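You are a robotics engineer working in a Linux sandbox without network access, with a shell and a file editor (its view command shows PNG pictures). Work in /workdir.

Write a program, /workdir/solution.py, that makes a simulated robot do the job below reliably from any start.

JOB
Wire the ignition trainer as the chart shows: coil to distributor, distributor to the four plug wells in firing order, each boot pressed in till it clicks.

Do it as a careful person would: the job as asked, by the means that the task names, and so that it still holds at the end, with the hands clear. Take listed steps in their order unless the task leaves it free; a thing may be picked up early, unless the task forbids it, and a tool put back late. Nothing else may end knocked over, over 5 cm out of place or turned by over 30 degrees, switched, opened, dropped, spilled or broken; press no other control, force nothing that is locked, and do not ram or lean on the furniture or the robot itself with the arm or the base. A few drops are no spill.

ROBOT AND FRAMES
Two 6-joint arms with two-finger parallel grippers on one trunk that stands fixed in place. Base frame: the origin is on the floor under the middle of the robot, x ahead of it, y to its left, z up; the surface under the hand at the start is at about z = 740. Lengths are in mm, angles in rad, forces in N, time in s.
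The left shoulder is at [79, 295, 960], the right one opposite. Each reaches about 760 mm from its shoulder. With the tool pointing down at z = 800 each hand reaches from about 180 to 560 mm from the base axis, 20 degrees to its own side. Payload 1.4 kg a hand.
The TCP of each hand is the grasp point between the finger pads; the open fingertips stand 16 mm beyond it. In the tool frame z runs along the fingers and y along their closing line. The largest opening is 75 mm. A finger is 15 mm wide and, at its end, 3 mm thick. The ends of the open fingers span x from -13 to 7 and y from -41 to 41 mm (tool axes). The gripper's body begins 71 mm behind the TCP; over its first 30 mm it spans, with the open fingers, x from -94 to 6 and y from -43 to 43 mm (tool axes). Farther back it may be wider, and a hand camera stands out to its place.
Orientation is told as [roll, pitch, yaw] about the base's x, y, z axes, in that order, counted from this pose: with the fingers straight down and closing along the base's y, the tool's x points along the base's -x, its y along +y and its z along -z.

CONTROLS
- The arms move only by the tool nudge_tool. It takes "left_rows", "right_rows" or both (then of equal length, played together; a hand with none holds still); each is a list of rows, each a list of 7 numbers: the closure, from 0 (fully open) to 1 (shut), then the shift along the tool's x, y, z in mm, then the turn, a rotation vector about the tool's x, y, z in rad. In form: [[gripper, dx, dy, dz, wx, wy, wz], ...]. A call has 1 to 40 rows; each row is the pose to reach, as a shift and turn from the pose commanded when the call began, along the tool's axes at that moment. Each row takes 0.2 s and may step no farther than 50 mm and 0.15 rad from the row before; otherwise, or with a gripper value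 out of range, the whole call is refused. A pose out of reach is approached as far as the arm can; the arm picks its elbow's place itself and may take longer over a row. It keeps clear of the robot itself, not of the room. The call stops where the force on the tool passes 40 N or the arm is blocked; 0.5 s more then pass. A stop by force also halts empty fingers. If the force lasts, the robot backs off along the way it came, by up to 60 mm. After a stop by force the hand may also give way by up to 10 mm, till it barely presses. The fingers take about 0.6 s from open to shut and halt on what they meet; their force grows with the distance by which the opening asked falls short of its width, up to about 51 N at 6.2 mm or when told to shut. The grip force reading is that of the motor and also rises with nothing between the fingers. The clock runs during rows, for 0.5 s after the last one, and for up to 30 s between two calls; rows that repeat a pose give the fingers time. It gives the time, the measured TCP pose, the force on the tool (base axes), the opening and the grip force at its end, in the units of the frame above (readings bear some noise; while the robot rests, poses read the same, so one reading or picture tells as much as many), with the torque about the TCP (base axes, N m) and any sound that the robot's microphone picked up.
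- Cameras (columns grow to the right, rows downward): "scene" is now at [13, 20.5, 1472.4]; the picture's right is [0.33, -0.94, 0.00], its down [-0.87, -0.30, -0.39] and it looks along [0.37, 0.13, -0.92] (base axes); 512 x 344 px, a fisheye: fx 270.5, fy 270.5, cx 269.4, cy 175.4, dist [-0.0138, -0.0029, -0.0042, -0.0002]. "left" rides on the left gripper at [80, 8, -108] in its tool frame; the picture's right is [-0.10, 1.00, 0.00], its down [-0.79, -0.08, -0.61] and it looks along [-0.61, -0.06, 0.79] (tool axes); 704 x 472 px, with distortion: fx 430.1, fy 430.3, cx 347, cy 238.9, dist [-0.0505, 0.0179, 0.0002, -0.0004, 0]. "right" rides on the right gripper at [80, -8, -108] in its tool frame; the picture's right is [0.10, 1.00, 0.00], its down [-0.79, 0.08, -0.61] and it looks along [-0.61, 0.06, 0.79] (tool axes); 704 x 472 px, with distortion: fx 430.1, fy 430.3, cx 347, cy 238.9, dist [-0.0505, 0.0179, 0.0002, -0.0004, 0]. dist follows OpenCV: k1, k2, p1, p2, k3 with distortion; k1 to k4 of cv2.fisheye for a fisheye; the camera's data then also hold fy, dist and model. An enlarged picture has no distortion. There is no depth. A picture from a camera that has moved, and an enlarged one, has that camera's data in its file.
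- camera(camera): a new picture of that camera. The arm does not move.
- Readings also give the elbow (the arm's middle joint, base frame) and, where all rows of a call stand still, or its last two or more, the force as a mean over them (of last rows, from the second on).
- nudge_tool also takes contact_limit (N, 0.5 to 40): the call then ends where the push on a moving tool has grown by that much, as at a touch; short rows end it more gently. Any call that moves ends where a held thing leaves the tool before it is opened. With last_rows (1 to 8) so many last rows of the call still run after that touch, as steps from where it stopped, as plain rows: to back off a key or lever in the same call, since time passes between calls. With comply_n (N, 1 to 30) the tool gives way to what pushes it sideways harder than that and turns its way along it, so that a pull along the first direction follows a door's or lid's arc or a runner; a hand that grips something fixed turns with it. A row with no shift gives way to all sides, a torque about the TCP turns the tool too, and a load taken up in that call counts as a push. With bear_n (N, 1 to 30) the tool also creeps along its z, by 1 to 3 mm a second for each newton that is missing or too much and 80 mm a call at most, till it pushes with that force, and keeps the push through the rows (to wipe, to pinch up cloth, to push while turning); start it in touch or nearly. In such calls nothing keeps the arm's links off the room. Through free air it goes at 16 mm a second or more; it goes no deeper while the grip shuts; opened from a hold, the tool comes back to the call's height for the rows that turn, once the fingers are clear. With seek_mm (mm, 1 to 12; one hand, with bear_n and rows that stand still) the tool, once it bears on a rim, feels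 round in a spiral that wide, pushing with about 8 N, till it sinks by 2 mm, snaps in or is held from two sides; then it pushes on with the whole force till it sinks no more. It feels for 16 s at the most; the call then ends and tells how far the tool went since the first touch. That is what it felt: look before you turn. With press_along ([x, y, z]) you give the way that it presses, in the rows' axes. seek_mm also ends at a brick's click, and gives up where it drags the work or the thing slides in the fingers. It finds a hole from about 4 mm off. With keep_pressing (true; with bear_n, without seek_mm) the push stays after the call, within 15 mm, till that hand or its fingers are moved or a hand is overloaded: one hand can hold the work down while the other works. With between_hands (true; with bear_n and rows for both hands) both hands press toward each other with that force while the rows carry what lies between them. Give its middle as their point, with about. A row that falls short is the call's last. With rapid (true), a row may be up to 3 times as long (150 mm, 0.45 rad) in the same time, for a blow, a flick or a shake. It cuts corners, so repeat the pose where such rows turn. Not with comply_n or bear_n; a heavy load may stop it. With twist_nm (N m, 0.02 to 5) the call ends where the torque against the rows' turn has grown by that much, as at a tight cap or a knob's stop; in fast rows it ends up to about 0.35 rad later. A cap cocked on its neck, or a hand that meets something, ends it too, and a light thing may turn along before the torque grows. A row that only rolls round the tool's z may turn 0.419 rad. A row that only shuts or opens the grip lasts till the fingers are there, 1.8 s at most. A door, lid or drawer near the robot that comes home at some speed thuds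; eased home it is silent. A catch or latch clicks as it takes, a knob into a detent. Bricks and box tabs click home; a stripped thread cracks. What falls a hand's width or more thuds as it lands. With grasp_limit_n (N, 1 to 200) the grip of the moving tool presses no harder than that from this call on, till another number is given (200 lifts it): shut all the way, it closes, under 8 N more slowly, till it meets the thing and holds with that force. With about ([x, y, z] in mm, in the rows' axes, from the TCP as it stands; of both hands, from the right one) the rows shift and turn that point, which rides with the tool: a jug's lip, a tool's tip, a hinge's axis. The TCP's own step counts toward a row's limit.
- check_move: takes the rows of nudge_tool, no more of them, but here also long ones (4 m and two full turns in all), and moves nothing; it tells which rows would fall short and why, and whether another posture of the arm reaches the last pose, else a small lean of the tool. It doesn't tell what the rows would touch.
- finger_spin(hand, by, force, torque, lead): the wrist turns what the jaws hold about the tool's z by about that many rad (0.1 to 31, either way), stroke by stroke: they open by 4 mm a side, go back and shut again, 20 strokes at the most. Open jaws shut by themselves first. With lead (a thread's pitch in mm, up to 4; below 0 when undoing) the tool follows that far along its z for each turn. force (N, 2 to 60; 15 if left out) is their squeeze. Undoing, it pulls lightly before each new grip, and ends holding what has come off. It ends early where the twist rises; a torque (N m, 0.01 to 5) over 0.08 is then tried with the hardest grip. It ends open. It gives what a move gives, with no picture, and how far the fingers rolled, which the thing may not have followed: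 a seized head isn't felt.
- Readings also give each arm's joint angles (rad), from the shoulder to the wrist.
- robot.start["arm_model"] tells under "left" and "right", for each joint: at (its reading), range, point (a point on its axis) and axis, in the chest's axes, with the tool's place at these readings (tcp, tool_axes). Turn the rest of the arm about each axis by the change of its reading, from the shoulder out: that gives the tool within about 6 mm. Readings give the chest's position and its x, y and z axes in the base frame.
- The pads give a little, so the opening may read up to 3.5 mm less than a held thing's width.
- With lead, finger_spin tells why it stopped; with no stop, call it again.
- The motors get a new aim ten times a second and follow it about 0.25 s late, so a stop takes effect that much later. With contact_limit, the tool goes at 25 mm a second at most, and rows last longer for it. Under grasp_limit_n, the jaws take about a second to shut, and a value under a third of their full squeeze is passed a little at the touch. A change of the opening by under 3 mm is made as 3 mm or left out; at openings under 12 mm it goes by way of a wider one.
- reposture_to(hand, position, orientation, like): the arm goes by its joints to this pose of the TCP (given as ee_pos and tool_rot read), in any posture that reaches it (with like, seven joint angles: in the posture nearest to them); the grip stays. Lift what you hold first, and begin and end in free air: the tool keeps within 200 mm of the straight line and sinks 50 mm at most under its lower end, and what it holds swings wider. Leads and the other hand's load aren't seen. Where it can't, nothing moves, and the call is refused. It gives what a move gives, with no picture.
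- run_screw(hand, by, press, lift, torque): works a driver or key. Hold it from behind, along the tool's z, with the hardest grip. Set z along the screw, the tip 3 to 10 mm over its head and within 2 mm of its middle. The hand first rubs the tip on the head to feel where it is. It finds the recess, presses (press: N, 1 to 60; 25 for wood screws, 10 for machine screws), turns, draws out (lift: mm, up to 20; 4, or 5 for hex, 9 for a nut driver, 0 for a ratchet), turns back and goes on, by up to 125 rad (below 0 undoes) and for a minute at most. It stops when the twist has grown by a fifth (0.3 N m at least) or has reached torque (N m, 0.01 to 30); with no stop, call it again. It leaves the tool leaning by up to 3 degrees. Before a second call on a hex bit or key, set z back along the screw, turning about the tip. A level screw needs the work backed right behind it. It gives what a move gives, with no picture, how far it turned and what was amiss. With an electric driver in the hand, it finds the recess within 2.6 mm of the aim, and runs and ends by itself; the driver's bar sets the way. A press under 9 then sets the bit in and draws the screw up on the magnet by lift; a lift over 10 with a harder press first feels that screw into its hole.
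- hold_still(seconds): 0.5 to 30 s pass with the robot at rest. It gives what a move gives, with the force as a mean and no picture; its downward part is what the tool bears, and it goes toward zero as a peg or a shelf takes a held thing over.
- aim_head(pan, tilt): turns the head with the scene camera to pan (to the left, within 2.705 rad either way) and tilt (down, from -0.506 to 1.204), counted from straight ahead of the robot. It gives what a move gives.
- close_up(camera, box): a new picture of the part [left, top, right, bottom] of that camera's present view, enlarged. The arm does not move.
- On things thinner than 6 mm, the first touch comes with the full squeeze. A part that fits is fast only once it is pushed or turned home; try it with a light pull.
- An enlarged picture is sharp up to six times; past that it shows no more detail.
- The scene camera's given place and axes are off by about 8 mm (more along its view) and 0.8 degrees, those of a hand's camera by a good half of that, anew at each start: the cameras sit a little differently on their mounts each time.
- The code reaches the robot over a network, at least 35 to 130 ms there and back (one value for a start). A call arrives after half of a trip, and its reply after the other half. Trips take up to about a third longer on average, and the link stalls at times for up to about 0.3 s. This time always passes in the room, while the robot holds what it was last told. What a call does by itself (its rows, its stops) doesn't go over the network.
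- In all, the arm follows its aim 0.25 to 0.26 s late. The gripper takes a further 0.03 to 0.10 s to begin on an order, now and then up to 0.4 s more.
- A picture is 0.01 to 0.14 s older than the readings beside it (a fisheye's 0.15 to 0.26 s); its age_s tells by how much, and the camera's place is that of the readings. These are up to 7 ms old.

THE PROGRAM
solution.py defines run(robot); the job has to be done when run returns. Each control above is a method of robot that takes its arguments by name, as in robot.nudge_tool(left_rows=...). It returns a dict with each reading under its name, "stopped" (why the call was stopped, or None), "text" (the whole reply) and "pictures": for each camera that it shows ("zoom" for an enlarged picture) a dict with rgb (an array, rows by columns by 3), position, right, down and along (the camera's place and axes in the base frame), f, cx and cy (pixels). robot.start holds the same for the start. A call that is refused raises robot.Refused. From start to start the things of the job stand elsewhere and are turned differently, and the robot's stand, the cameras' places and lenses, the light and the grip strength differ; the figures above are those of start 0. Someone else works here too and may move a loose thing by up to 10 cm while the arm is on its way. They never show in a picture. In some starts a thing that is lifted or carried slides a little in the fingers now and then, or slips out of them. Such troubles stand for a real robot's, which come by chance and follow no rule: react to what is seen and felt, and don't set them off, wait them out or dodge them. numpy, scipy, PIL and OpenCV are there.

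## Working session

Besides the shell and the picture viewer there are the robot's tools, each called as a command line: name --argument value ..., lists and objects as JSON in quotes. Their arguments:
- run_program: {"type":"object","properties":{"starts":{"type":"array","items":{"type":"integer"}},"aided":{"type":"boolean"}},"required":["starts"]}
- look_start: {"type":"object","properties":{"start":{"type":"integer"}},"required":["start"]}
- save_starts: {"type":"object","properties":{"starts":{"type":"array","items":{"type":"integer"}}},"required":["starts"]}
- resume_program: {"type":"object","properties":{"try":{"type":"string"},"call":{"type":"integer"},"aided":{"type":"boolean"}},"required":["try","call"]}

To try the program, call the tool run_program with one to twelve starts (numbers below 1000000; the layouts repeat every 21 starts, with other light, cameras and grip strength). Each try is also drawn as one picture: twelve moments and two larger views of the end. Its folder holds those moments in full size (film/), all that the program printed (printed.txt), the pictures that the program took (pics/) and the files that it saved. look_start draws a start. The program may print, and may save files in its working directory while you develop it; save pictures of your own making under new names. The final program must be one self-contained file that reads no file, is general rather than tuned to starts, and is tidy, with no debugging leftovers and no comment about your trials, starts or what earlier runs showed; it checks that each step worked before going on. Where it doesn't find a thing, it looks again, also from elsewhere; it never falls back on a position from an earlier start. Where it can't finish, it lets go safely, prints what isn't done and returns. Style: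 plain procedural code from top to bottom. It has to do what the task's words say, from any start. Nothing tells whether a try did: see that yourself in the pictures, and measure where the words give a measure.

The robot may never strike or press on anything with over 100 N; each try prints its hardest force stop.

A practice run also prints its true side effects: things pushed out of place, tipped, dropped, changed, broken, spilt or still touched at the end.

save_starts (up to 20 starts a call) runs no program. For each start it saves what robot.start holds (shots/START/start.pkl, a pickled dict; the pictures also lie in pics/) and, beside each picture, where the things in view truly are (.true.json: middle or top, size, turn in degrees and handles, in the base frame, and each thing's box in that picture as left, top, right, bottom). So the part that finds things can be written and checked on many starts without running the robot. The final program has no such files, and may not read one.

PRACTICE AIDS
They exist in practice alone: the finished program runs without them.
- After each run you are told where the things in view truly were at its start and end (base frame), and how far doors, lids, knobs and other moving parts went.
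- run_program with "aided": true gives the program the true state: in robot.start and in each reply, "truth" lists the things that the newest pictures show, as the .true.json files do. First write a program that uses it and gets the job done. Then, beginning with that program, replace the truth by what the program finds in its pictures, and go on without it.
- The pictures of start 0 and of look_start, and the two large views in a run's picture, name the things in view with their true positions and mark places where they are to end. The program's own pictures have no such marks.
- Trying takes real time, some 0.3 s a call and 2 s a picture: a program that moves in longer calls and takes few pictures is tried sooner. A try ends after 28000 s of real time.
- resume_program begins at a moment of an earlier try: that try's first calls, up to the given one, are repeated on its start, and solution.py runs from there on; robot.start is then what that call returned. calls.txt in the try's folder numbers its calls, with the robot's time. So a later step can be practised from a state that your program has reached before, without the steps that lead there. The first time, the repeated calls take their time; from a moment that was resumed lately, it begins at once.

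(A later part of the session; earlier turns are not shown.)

View /workdir/v/m.png

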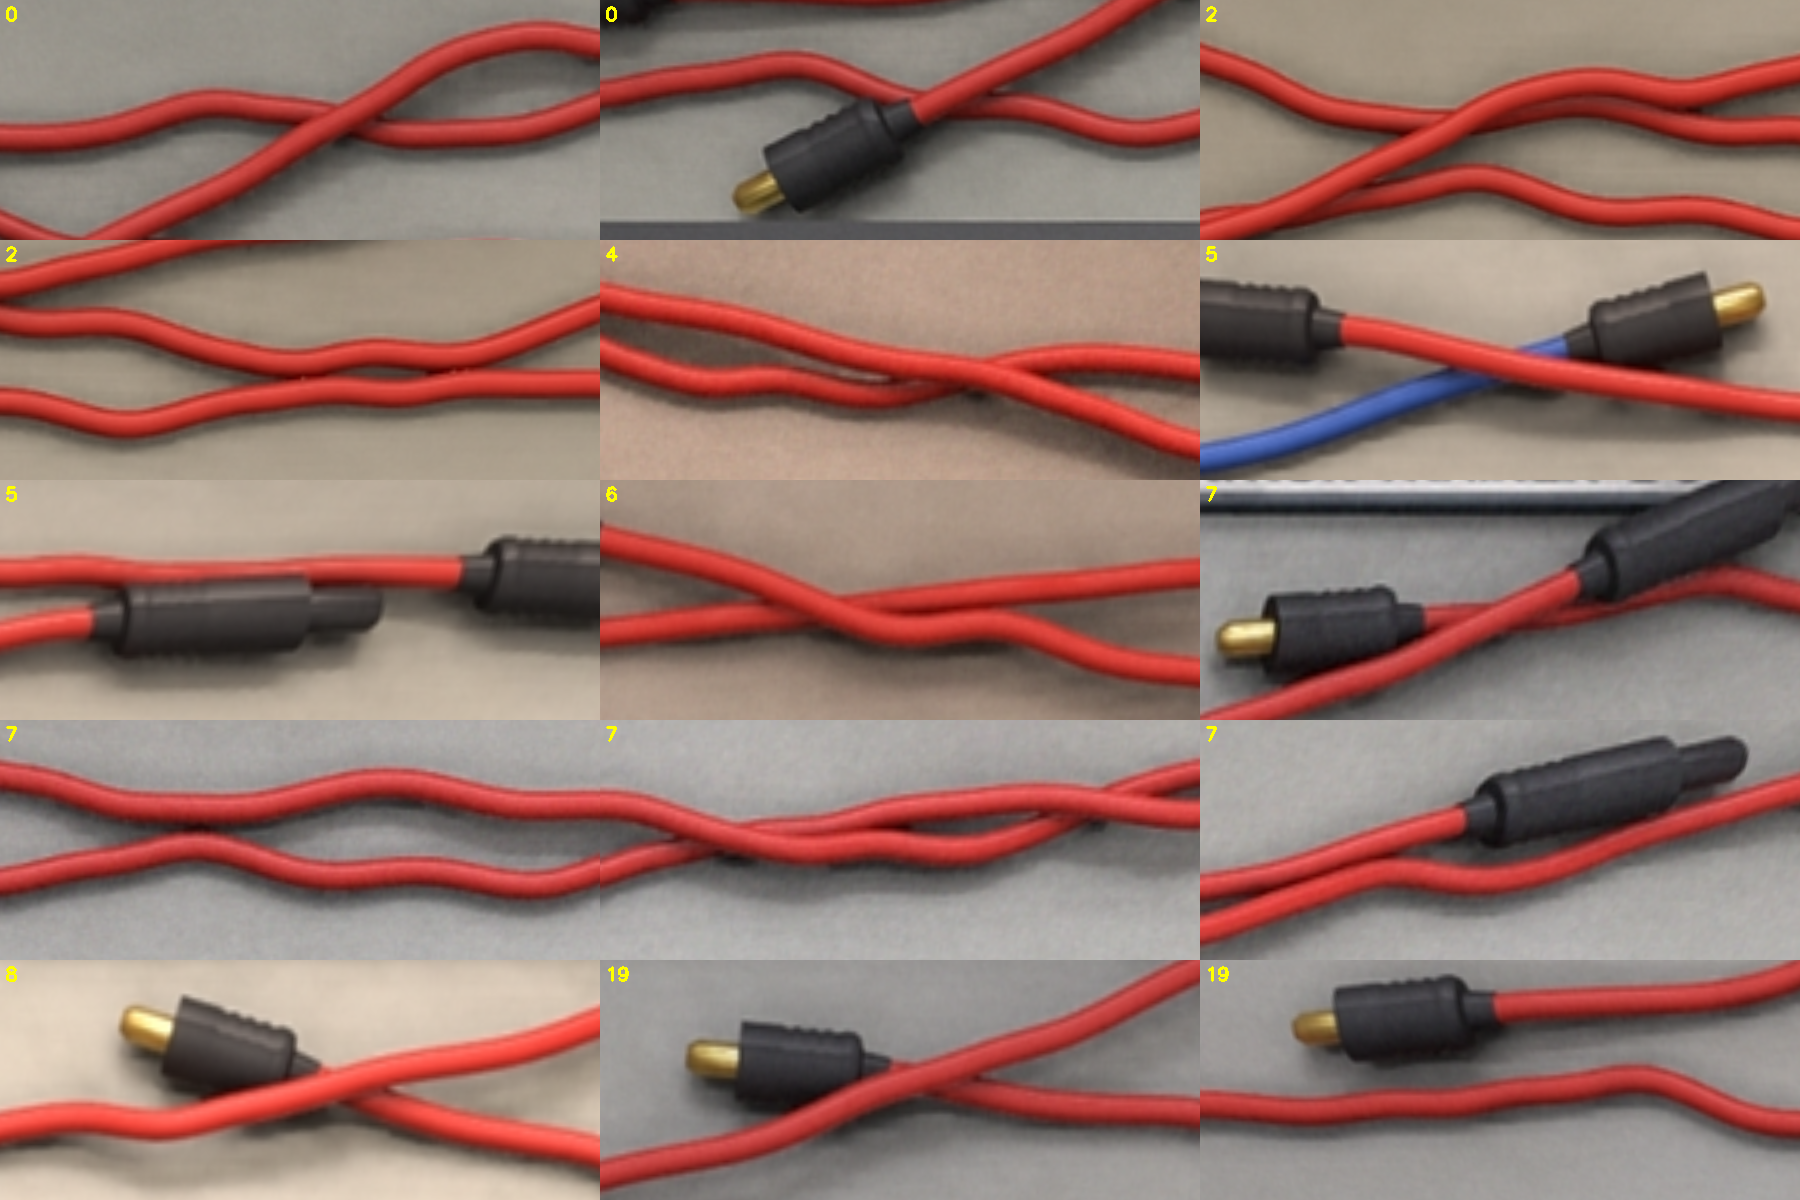

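```bash
cd /workdir && ls && wc -l parts/* 2>/dev/null
```

```text
P.py
__pycache__
am.py
ba.py
ba2.pkl
ba2.py
ba3.py
build.sh
dev.py
devlog.py
edge.py
full.sh
g.pkl
kv.py
lg.sh
lib.py
mont.py
parts
parts_032
parts_039
pics
res.sh
rr.sh
runs
s1.py
s10.py
s11.py
s12.py
s13.py
s14.py
s15.py
s16.py
s17.py
s18.py
s19.py
s2.py
s20.py
s21.py
s22.py
s23.py
s24.py
s25.py
s26.py
s27.py
s28.py
s29.py
s3.py
s4.py
s5.py
s6.py
s7.py
s8.pkl
s8.py
s9.py
sc.py
shots
sites.pkl
sites2.pkl
solution.py
start0
survey_tail.py
t1.py
t10.py
t2.py
t3.py
t4.py
t5.py
t6.py
t7.py
t8.py
t9.py
tail.py
tr.py
v
views.pkl
  165 parts/10_base.py
  194 parts/20_cams.py
  105 parts/25_hand.py
  110 parts/30_trainer.py
  118 parts/35_boots.py
  273 parts/40_motion.py
   63 parts/50_setup.py
  119 parts/55_look.py
  257 parts/60_take.py
  198 parts/70_plug.py
  210 parts/80_job.py
 1812 total
```

```bash
cd /workdir && cat parts/10_base.py parts/20_cams.py parts/25_hand.py
```

```text
"""Wire the ignition trainer: coil to distributor, then the plug leads in firing order.

Lengths are in mm and angles in rad. "World" is the base frame as the scene camera sees the
trainer in it. Each arm's readings are tied to the world by an error model that every picture
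of its hand camera refines.
"""
import itertools
from types import SimpleNamespace

import cv2
import numpy as np
from scipy import ndimage
from scipy.sparse import coo_matrix
from scipy.sparse.csgraph import dijkstra

SIDE = {"left": 1, "right": -1}
OTHER = {"left": "right", "right": "left"}
X, Y, UP = np.eye(3)
TABLE = 740.0

# The trainer in its own frame: origin under the distributor's middle, x away from the robot.
SOCKETS = {
    "coil": (0, 104, 842), "centre": (0, 0, 848),
    "tower 1": (-25, -25, 834), "tower 3": (-25, 25, 834),
    "tower 4": (25, 25, 834), "tower 2": (25, -25, 834),
    "well 1": (0, -126, 800), "well 2": (0, -214, 800),
    "well 3": (0, -302, 800), "well 4": (0, -390, 800),
}
PLATE = (-72.0, 72.0, -459.7, 153.7, 746.0)  # near, far, right, left, top

# Boots: length and radius of the nose, and whole length without the strain relief.
BOOTS = {"short": (13.0, 4.0, 43.0), "long": (20.0, 5.5, 64.0)}
BOOT_RADIUS = 9.0

# Leads in the order of the job: the cord's length and the sockets of its left and right end.
LEADS = {
    "coil lead": (240.0, "coil", "centre"),
    "lead 1": (280.0, "tower 1", "well 1"),
    "lead 3": (490.0, "tower 3", "well 3"),
    "lead 4": (590.0, "tower 4", "well 4"),
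    "lead 2": (370.0, "tower 2", "well 2"),
}
# The last tower can only be got at from the right, so the left hand passes this lead's end on.
PASSED_ON = "lead 2"
PATIENCE = 4  # setbacks that are put up with for one lead


# ---------------------------------------------------------------- geometry

def unit(v):
    v = np.asarray(v, float)
    return v / np.maximum(np.linalg.norm(v, axis=-1, keepdims=True), 1e-9)


def size(v):
    return np.linalg.norm(v, axis=-1)


def turn(w):
    return cv2.Rodrigues(np.asarray(w, float))[0]


def turn_of(R):
    return cv2.Rodrigues(np.ascontiguousarray(R))[0].ravel()


def across(v, axis):
    """The unit part of v that is square to the unit vector axis."""
    return unit(v - axis * np.sum(v * axis, -1, keepdims=True))


def heading(angle):
    return np.array([np.cos(angle), np.sin(angle), 0.0])


POINTING_DOWN = np.diag([-1.0, 1.0, -1.0])


def tool_axes(azimuth, tilt):
    """A tool that is swung up from straight down toward the azimuth, its camera underneath."""
    return turn(azimuth * UP) @ turn(-tilt * Y) @ POINTING_DOWN


# ---------------------------------------------------------------- kinematics

JOINT_LOW = np.array([-2.583, -1.535, 0.035, -1.535, 0.035, -2.059])
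JOINT_HIGH = np.array([3.019, 2.059, 3.054, 1.535, 3.106, 2.059])
UPPER_ARM, FOREARM, WRIST_LINK = 264.0, 252.24, 74.0
WRIST_TO_TCP = np.array([44.0, 0.0, 166.3])


def about(axis, angle):
    """Rotations about a unit axis by one or many angles."""
    K, angle = np.cross(np.eye(3), axis), np.asarray(angle)[..., None, None]
    return np.eye(3) + np.sin(angle) * K + (1 - np.cos(angle)) * (K @ K)


def chain(hand, q):
    """The tool's place and axes, and the joints' places and axes, for one or many postures."""
    s, q = SIDE[hand], np.moveaxis(q, -1, 0)
    R = about(UP, -s * q[0])
    p = (60, 300 * s, 960) + 20 * R[..., 0]
    points, axes = [p - 20 * R[..., 0]], [-s * R[..., 2]]
    for angle, link in ((q[1], (0, 0, UPPER_ARM)), (q[2] - np.pi / 2, (245, 0, 60)),
                        (q[3], (WRIST_LINK, 0, 0))):
        points.append(p)
        axes.append(R[..., 1])
        R = R @ about(Y, angle)
        p = p + R @ link
    axes.append(s * R[..., 2])
    R = R @ about(UP, s * (q[4] - np.pi / 2))
    axes.append(-s * R[..., 0])
    R = R @ about(X, -s * q[5]) @ about(Y, np.pi / 2)
    return p + R @ WRIST_TO_TCP, R, np.stack(points + [p, p], -2), np.stack(axes, -2)


def solve(hand, p, R, offsets=0.0):
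    """Joint angles for one or many tool poses, and how far (rad) they stay from any limit."""
    s = SIDE[hand]
    x, y, z = R[..., 0], R[..., 1], R[..., 2]
    wrist = p - R @ WRIST_TO_TCP - (60, 300 * s, 960)
    azimuth = np.arctan2(wrist[..., 1], wrist[..., 0])
    out = np.stack([np.cos(azimuth), np.sin(azimuth), 0 * azimuth], -1)
    slope = np.arctan2(z[..., 2], np.sum(z * out, -1))
    slope = np.where(slope > np.pi / 2, slope - 2 * np.pi, slope)
    swing = np.arcsin(np.clip(np.sum(z * np.cross(UP, out), -1), -1, 1))
    normal = np.cos(slope)[..., None] * UP - np.sin(slope)[..., None] * out
    roll = np.arctan2(np.sum(normal * y, -1), -np.sum(normal * x, -1))
    a = size(wrist[..., :2]) - 20 - WRIST_LINK * np.cos(slope)
    b = wrist[..., 2] - WRIST_LINK * np.sin(slope)
    span, spread = np.hypot(a, b), UPPER_ARM ** 2 - FOREARM ** 2
    upper = np.arctan2(b, a) + np.arccos(np.clip((span + spread / span) / (2 * UPPER_ARM), -1, 1))
    lower = np.arctan2(b, a) - np.arccos(np.clip((span - spread / span) / (2 * FOREARM), -1, 1))
    lower = lower - np.arctan2(60, 245)
    q = np.stack([-s * azimuth, np.pi / 2 - upper, upper - lower, lower - slope,
                  np.pi / 2 + s * swing, -s * roll], -1)
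    room = np.minimum(q - offsets - JOINT_LOW, JOINT_HIGH - q + offsets).min(-1)
    return q, np.minimum(room, (UPPER_ARM + FOREARM - span) / 150)


def read_pose(reply, hand):
    roll, pitch, yaw = reply[hand + "_tool_rot"]
    R = turn(yaw * UP) @ turn(pitch * Y) @ turn(roll * X) @ POINTING_DOWN
    return np.array(reply[hand + "_ee_pos"], float), R


# An arm's error model: offsets of the joints, their sag under the links' weight, a shift of the
# arm's foot, and a shift and turn of the camera on its mount.
ARM_SPREAD = np.r_[[0.03] * 6, 0.002, 0.002, 0.005, 0.005, [9.0] * 3, [4.5, 3.5, 5.5], [0.006] * 3]
LINK_WEIGHTS = np.array([0.0147, 0.0098, 0.0039, 0.0039, 0.0059])  # N m for each mm of lever


def misreading(hand, q, errors):
    """By how much the joints' true angles exceed their readings q."""
    p, R, points, axes = chain(hand, q)
    middles = np.vstack([(points[1:4] + points[2:5]) / 2, points[4], p + R @ (-44, 0, -100)])
    loads = [np.cross(UP, LINK_WEIGHTS[j - 1:] @ (middles[j - 1:] - points[j])) @ axes[j]
             for j in range(1, 5)]
    return errors[:6] + np.r_[0, errors[6:10] * loads, 0]


def true_tool(hand, q, errors):
    """Where the tool is in the world when the joints read q."""
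    p, R = chain(hand, q + misreading(hand, q, errors))[:2]
    return p + errors[10:13], R

# ---------------------------------------------------------------- cameras and outlines

def camera_axes(cam):
    return np.array([cam["right"], cam["down"], cam["along"]], float)


def placed(cam, position, axes):
    return dict(cam, position=position, right=axes[0], down=axes[1], along=axes[2])


def nudged_camera(cam, change):
    """The camera after a shift (the first three values) and a turn about its own place."""
    return placed(cam, cam["position"] + change[:3], camera_axes(cam) @ turn(change[3:6]).T)


def project(cam, points):
    local = (np.asarray(points, float) - cam["position"]) @ camera_axes(cam).T
    flat = local[..., :2] / np.maximum(local[..., 2:], 1.0)
    r2 = np.sum(flat ** 2, -1, keepdims=True)
    k = cam.get("dist")
    if cam.get("model") == "fisheye":
        angle = np.arctan(np.sqrt(r2 + 1e-12))
        flat = flat * angle * np.polyval([*k[::-1], 1], angle ** 2) / np.sqrt(r2 + 1e-12)
    elif k is not None:
        r2, skew = np.minimum(r2, 2.0), np.array([k[3], k[2]])
        radial = np.polyval([k[4], k[1], k[0], 1], r2)
        flat = flat * (radial + 2 * flat @ skew[:, None]) + r2 * skew
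    return flat * (cam["f"], cam.get("fy", cam["f"])) + (cam["cx"], cam["cy"])


def ray(cam, pixels):
    pixels = np.asarray(pixels, float)
    K = np.array([[cam["f"], 0, cam["cx"]], [0, cam.get("fy", cam["f"]), cam["cy"]], [0, 0, 1]])
    undo = cv2.fisheye.undistortPoints if cam.get("model") == "fisheye" else cv2.undistortPoints
    flat = undo(pixels.reshape(-1, 1, 2), K, np.array(cam.get("dist", [0] * 4), float))
    local = np.c_[flat.reshape(-1, 2), np.ones(len(flat))]
    return unit(local @ camera_axes(cam)).reshape(*pixels.shape[:-1], 3)


def at_height(cam, pixels, z):
    d = ray(cam, pixels)
    return cam["position"] + d * (z - cam["position"][2]) / d[..., 2:]


def in_view(cam, pixels, rim=4):
    height, width = cam["rgb"].shape[:2]
    return np.all((pixels > rim) & (pixels < (width - 1 - rim, height - 1 - rim)), -1)


def prepared(picture):
    smooth = cv2.GaussianBlur(picture["rgb"].astype(np.float32), (0, 0), 0.8)
    return dict(picture, smooth=smooth, tones=np.log(smooth + 20))


def sample(image, pixels):
    grid = pixels.astype(np.float32).reshape(len(pixels), -1, 2)
    values = cv2.remap(image, grid, None, cv2.INTER_LINEAR, borderMode=cv2.BORDER_REPLICATE)
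    return values.reshape(*pixels.shape[:-1], *image.shape[2:])


# An outline is an array of samples: place, direction along the edge, outward direction, and the
# way in which the colour's logarithm changes outward (all zero: any change).
DARK = np.array([1, 1, 1]) / 3
RED = np.array([-1, 0.5, 0.5])
BRASS = np.array([-0.4, -0.6, 1])
ANY = np.zeros(3)


def outline(places, along, outward, tone):
    return np.stack(np.broadcast_arrays(places, along, outward, tone), 1)


def arc(centre, radius, tone, angles, u=X, v=Y):
    c, s = np.cos(angles)[:, None], np.sin(angles)[:, None]
    return outline(centre + radius * (c * u + s * v), c * v - s * u, c * u + s * v, tone)


def line(a, b, outward, tone, count):
    a, b = np.array(a, float), np.array(b, float)
    return outline(a + (b - a) * (np.arange(count)[:, None] + 0.5) / count, unit(b - a), outward, tone)


def flanks(eye, a, b, radius, tone, count):
    """The two sides of a cylinder from a to b, as seen from the eye."""
    axis = unit(b - a)
    toward = across(eye - a, axis)
    lean = radius / max((eye - a) @ toward, 2 * radius)
    sides = [lean * toward + s * np.sqrt(1 - lean ** 2) * np.cross(axis, toward) for s in (1, -1)]
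    return np.concatenate([line(a + radius * n, b + radius * n, n, tone, count) for n in sides])


def drawn(cam, edges):
    """An outline's pixels, its outward normals there, and which samples can be seen."""
    pixels, ahead, beside = project(cam, [edges[:, 0], edges[:, 0] + 0.2 * edges[:, 1],
                                          edges[:, 0] + 0.2 * edges[:, 2]])
    normals = unit((ahead - pixels)[:, ::-1] * (1, -1))
    normals *= np.where(np.sum(normals * (beside - pixels), -1) < 0, -1, 1)[:, None]
    seen = in_view(cam, pixels) & ((edges[:, 0] - cam["position"]) @ cam["along"] > 20)
    if "hidden" in cam:
        seen &= sample(cam["hidden"], pixels[:, None])[:, 0] == 0
    return pixels, normals, seen


def contrast(cam, pixels, step, tone):
    change = sample(cam["tones"], pixels + step) - sample(cam["tones"], pixels - step)
    return np.where(tone.any(-1), np.sum(change * tone, -1), 0.6 * size(change))


def snap(cam, edges, reach):
    """For each sample the best edge within reach (px): its pixel, its normal and a weight."""
    pixels, normals, seen = drawn(cam, edges)
    n, rows = normals[:, None], np.arange(len(edges))
    steps = np.arange(-reach - 0.5, reach + 0.6, 0.5)
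    found = contrast(cam, pixels[:, None] + steps[:, None] * n, n, edges[:, None, 3])
    inner = found[:, 1:-1]
    peaks = (inner >= found[:, 2:]) & (inner > found[:, :-2])
    merit = peaks * np.sqrt(np.clip(inner, 0, 0.6)) * np.exp(-0.5 * (steps[1:-1] / reach) ** 2)
    best = merit.argmax(1)
    pixels = pixels + steps[best + 1, None] * normals
    # The edge proper lies where the colour is half way between those of its two sides.
    for _ in range(2):
        colours = sample(cam["smooth"], pixels[:, None] + np.linspace(-2, 2, 9)[:, None] * n)
        jump = colours[:, -1:] - colours[:, :1]
        share = np.sum((colours - colours[:, :1]) * jump, -1) / (np.sum(jump ** 2, -1) + 1e-6)
        offset = 2.25 - 0.5 * np.clip(share, 0, 1).sum(1)
        pixels = pixels + np.clip(offset, -0.7, 0.7)[:, None] * normals
    return pixels, normals, seen * peaks[rows, best] * np.clip((inner[rows, best] - 0.04) / 0.1, 0, 1)


def search(views_of, prior, cov, count=6000):
    """The values, of the many that the prior allows, at which the outlines suit their pictures best.

    views_of(values) lists pairs of a camera and an outline. Gives the values and their merit."""
    root, dice, parts = np.linalg.cholesky(cov), np.random.default_rng(0), []
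    nudged = [views_of(prior + 0.05 * column) for column in root.T]
    for k, (cam, edges) in enumerate(views_of(prior)):
        pixels, normals, seen = drawn(cam, edges)
        seen = np.flatnonzero(seen)[::1 + seen.sum() // 160]
        slopes = np.array([(project(v[k][0], v[k][1][seen, 0]) - pixels[seen]) / 0.05 for v in nudged])
        if len(seen):
            parts.append((cam, pixels[seen, None], normals[seen, None], edges[seen, None, 3], slopes))
    if not parts:
        return prior, 0.0
    slopes = np.concatenate([part[4] for part in parts], 1)
    motion = np.einsum("inc,jnc->ij", slopes, slopes) / slopes.shape[1]
    step = max(np.sqrt(np.trace(motion)) / 6, 2.0)
    draws = 1.2 * dice.standard_normal((count, len(prior)))
    while True:
        merit = np.concatenate([
            np.clip(contrast(cam, pixels + np.einsum("di,inc->ndc", draws, slope), step * normals, tone)
                    / 0.25, -1, 1) for cam, pixels, normals, tone, slope in parts]).mean(0)
        merit -= 0.006 * np.sum(draws ** 2, 1)
        best = draws[np.argsort(-merit)[:40]]
        if step < 1.6:
            return prior + root @ best[0], merit.max()
        spread = np.linalg.cholesky(np.linalg.inv(2 * np.eye(len(prior)) + 2 * motion / step ** 2))
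        draws = (best[:, None] + dice.standard_normal((40, 30, len(prior))) @ spread.T)
        draws, step = np.vstack([best, *draws]), step / 1.5


def support(views, within=1.2):
    """The share of the visible samples that lie on a fitting edge of their picture."""
    hits = total = 0
    for cam, edges in views:
        pixels, _, seen = drawn(cam, edges)
        found, _, weight = snap(cam, edges, 2 * within)
        hits += np.sum(weight * (size(found - pixels) < within))
        total += seen.sum()
    return hits / max(total, 12)


def adjust(views_of, prior, cov, start=None, reaches=(8, 5, 3, 2, 2), noise=0.6):
    """Fit values to pictures: the values, their covariance and the support that they find."""
    x = np.array(prior if start is None else start, float)
    belief, deltas = np.linalg.inv(cov), 0.01 * np.sqrt(np.diag(cov))

    def pixels_at(values):
        return np.concatenate([project(cam, edges[:, 0]) for cam, edges in views_of(values)])

    for reach in reaches:
        found, normals, weight = (np.concatenate(part) for part in
                                  zip(*[snap(cam, edges, reach) for cam, edges in views_of(x)]))
        pixels = pixels_at(x)
        miss = np.sum((found - pixels) * normals, -1)
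        J = np.stack([np.sum((pixels_at(x + d) - pixels) * normals, -1) for d in np.diag(deltas)], 1)
        J, step = J / deltas, np.zeros(len(x))
        for scale in np.linspace(reach, max(noise, reach / 4), 6):
            w = weight / (1 + ((miss - J @ step) / scale) ** 2) ** 2 / max(noise, reach / 3) ** 2
            information = belief + J.T @ (w[:, None] * J)
            step = np.linalg.solve(information, J.T @ (w * miss) + belief @ (prior - x))
        x = x + step
    return x, np.linalg.inv(information), support(views_of(x), 2 * noise)



# ---------------------------------------------------------------- the hand and its camera

# A finger, in tool axes and outward from its inner face: its ridge on the camera's side and the
# slanting edge of its inner face.
FINGER_RIDGE = np.array([(6.5, 3, 16), (6.5, 4, 8), (6.5, 5.6, 0), (6.5, 6.7, -8), (6.5, 12.7, -24),
                         (6.5, 19.5, -40)])
FINGER_SLANT = np.array([(-4.9, 0, 16), (-8.4, 0, 12), (-14.1, 0, 6), (-20.2, 0, -2), (-29.1, 0, -16),
                         (-41.2, 0, -34)])


def mount(hand, errors=np.zeros(19)):
    """The hand camera's place and axes in the tool's frame."""
    s = SIDE[hand]
    along = unit([-0.609, -0.06 * s, 0.791])
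    right = across(np.array([-0.0975 * s, 0.995, 0]), along)
    axes = np.array([right, np.cross(along, right), along])
    return np.array([79.8, 7.8 * s, -108]) + errors[13:16], axes @ turn(errors[16:19]).T


def joints_at_picture(hand, picture):
    place, axes = mount(hand)
    R = camera_axes(picture).T @ axes
    return solve(hand, picture["position"] - R @ place, R)[0]


def hand_camera(hand, picture, errors):
    """The picture with the place and axes that its camera truly had, by the error model."""
    p, R = true_tool(hand, picture["joints"], errors)
    place, axes = mount(hand, errors)
    return placed(picture, p + R @ place, axes @ R.T)


def finger_outline(opening):
    parts = []
    for s in (1, -1):
        ridge, slant = ((edge + (0, opening / 2, 0)) * (1, s, 1) for edge in (FINGER_RIDGE, FINGER_SLANT))
        parts += [line(a, b, s * Y, DARK, 4) for a, b in itertools.pairwise(ridge)]
        parts += [line(a, b, (UP - X) / 2 - s * Y, DARK, 4) for a, b in itertools.pairwise(slant)]
        parts.append(line(ridge[0] - 2.7 * s * Y, ridge[0] - 0.5 * s * Y, UP, DARK, 4))
    return np.concatenate(parts)


def blotted(cam, bodies, rim):
    """A mask of what convex bodies, given by their corners, hide from the camera."""
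    mask = np.zeros(cam["rgb"].shape[:2], np.uint8)
    for corners in bodies:
        hull = cv2.convexHull(np.clip(project(cam, corners), -9000, 9000).astype(np.int32))
        cv2.fillConvexPoly(mask, hull, 1)
        cv2.polylines(mask, [hull], True, 1, rim)
    return mask


def finger_bodies(opening):
    """The fingers, slice by slice, in the tool's frame."""
    ridge = np.vstack([FINGER_RIDGE, (6.5, 27, -64)])
    bodies = []
    for s, (a, b) in itertools.product((1, -1), itertools.pairwise(ridge)):
        corners = [corner for x, y, z in (a, b) for corner in
                   ((x, y, z), (x, 0, z), (np.interp(z, (-64, -2, 16), (-62, -20.2, -4.9)), 0, z))]
        bodies.append((np.array(corners) + (0, opening / 2, 0)) * (1, s, 1))
    return bodies + [np.array(list(itertools.product((7, -94), (-70, 70), (-56, -66))))]


def find_mount(hand, picture, opening, errors, cov):
    """Refine the camera's mount from the fingers in its picture; also tell how well they fit."""
    edges, picture = finger_outline(opening), dict(picture, hidden=0 * picture["hidden"])

    def views_of(values):
        return [(placed(picture, *mount(hand, np.r_[errors[:13], values])), edges)]

    start = search(views_of, errors[13:], cov[13:, 13:])[0]
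    values, spread, fit = adjust(views_of, errors[13:], cov[13:, 13:], start, (5, 3, 2))
    errors, cov = np.r_[errors[:13], values], cov.copy()
    cov[13:, 13:] = spread + np.diag([0.3] * 3 + [0.002] * 3) ** 2
    return errors, cov, fit


PICTURE_NOISE = np.diag([0.8] * 3 + [0.004] * 3) ** 2  # of a camera's pose, beyond the error model


def learn_from(hand, pictures, edges_for, errors, cov):
    """Fit a hand's pictures from one place to outlines in the world, and let the error model follow.

    Gives the fitted camera, the new errors and their covariance, and the fit's support."""
    def change_from(cam, values):
        other = hand_camera(hand, pictures[0], values)
        return np.r_[other["position"] - cam["position"], turn_of(camera_axes(other).T @ camera_axes(cam))]

    def views_of(values):
        moved = nudged_camera(cam, values)
        return [(placed(picture, moved["position"], camera_axes(moved)), edges) for picture in pictures]

    cam = hand_camera(hand, pictures[0], errors)
    J = np.stack([change_from(cam, errors + d) for d in np.diag(0.01 * ARM_SPREAD)], 1) / (0.01 * ARM_SPREAD)
    S = J @ cov @ J.T + PICTURE_NOISE
    edges = edges_for(cam["position"])
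    change = search(views_of, np.zeros(6), S)[0]
    edges = edges_for(cam["position"] + change[:3])
    change, spread, fit = adjust(views_of, np.zeros(6), S, change, (6, 4, 2.5, 2), 0.8)
    gain = cov @ J.T @ np.linalg.inv(S)
    learnt = errors + gain @ change
    learnt += gain @ (J @ (learnt - errors) - change_from(cam, learnt))
    return nudged_camera(cam, change), learnt, cov - gain @ (S - spread) @ gain.T, fit
```

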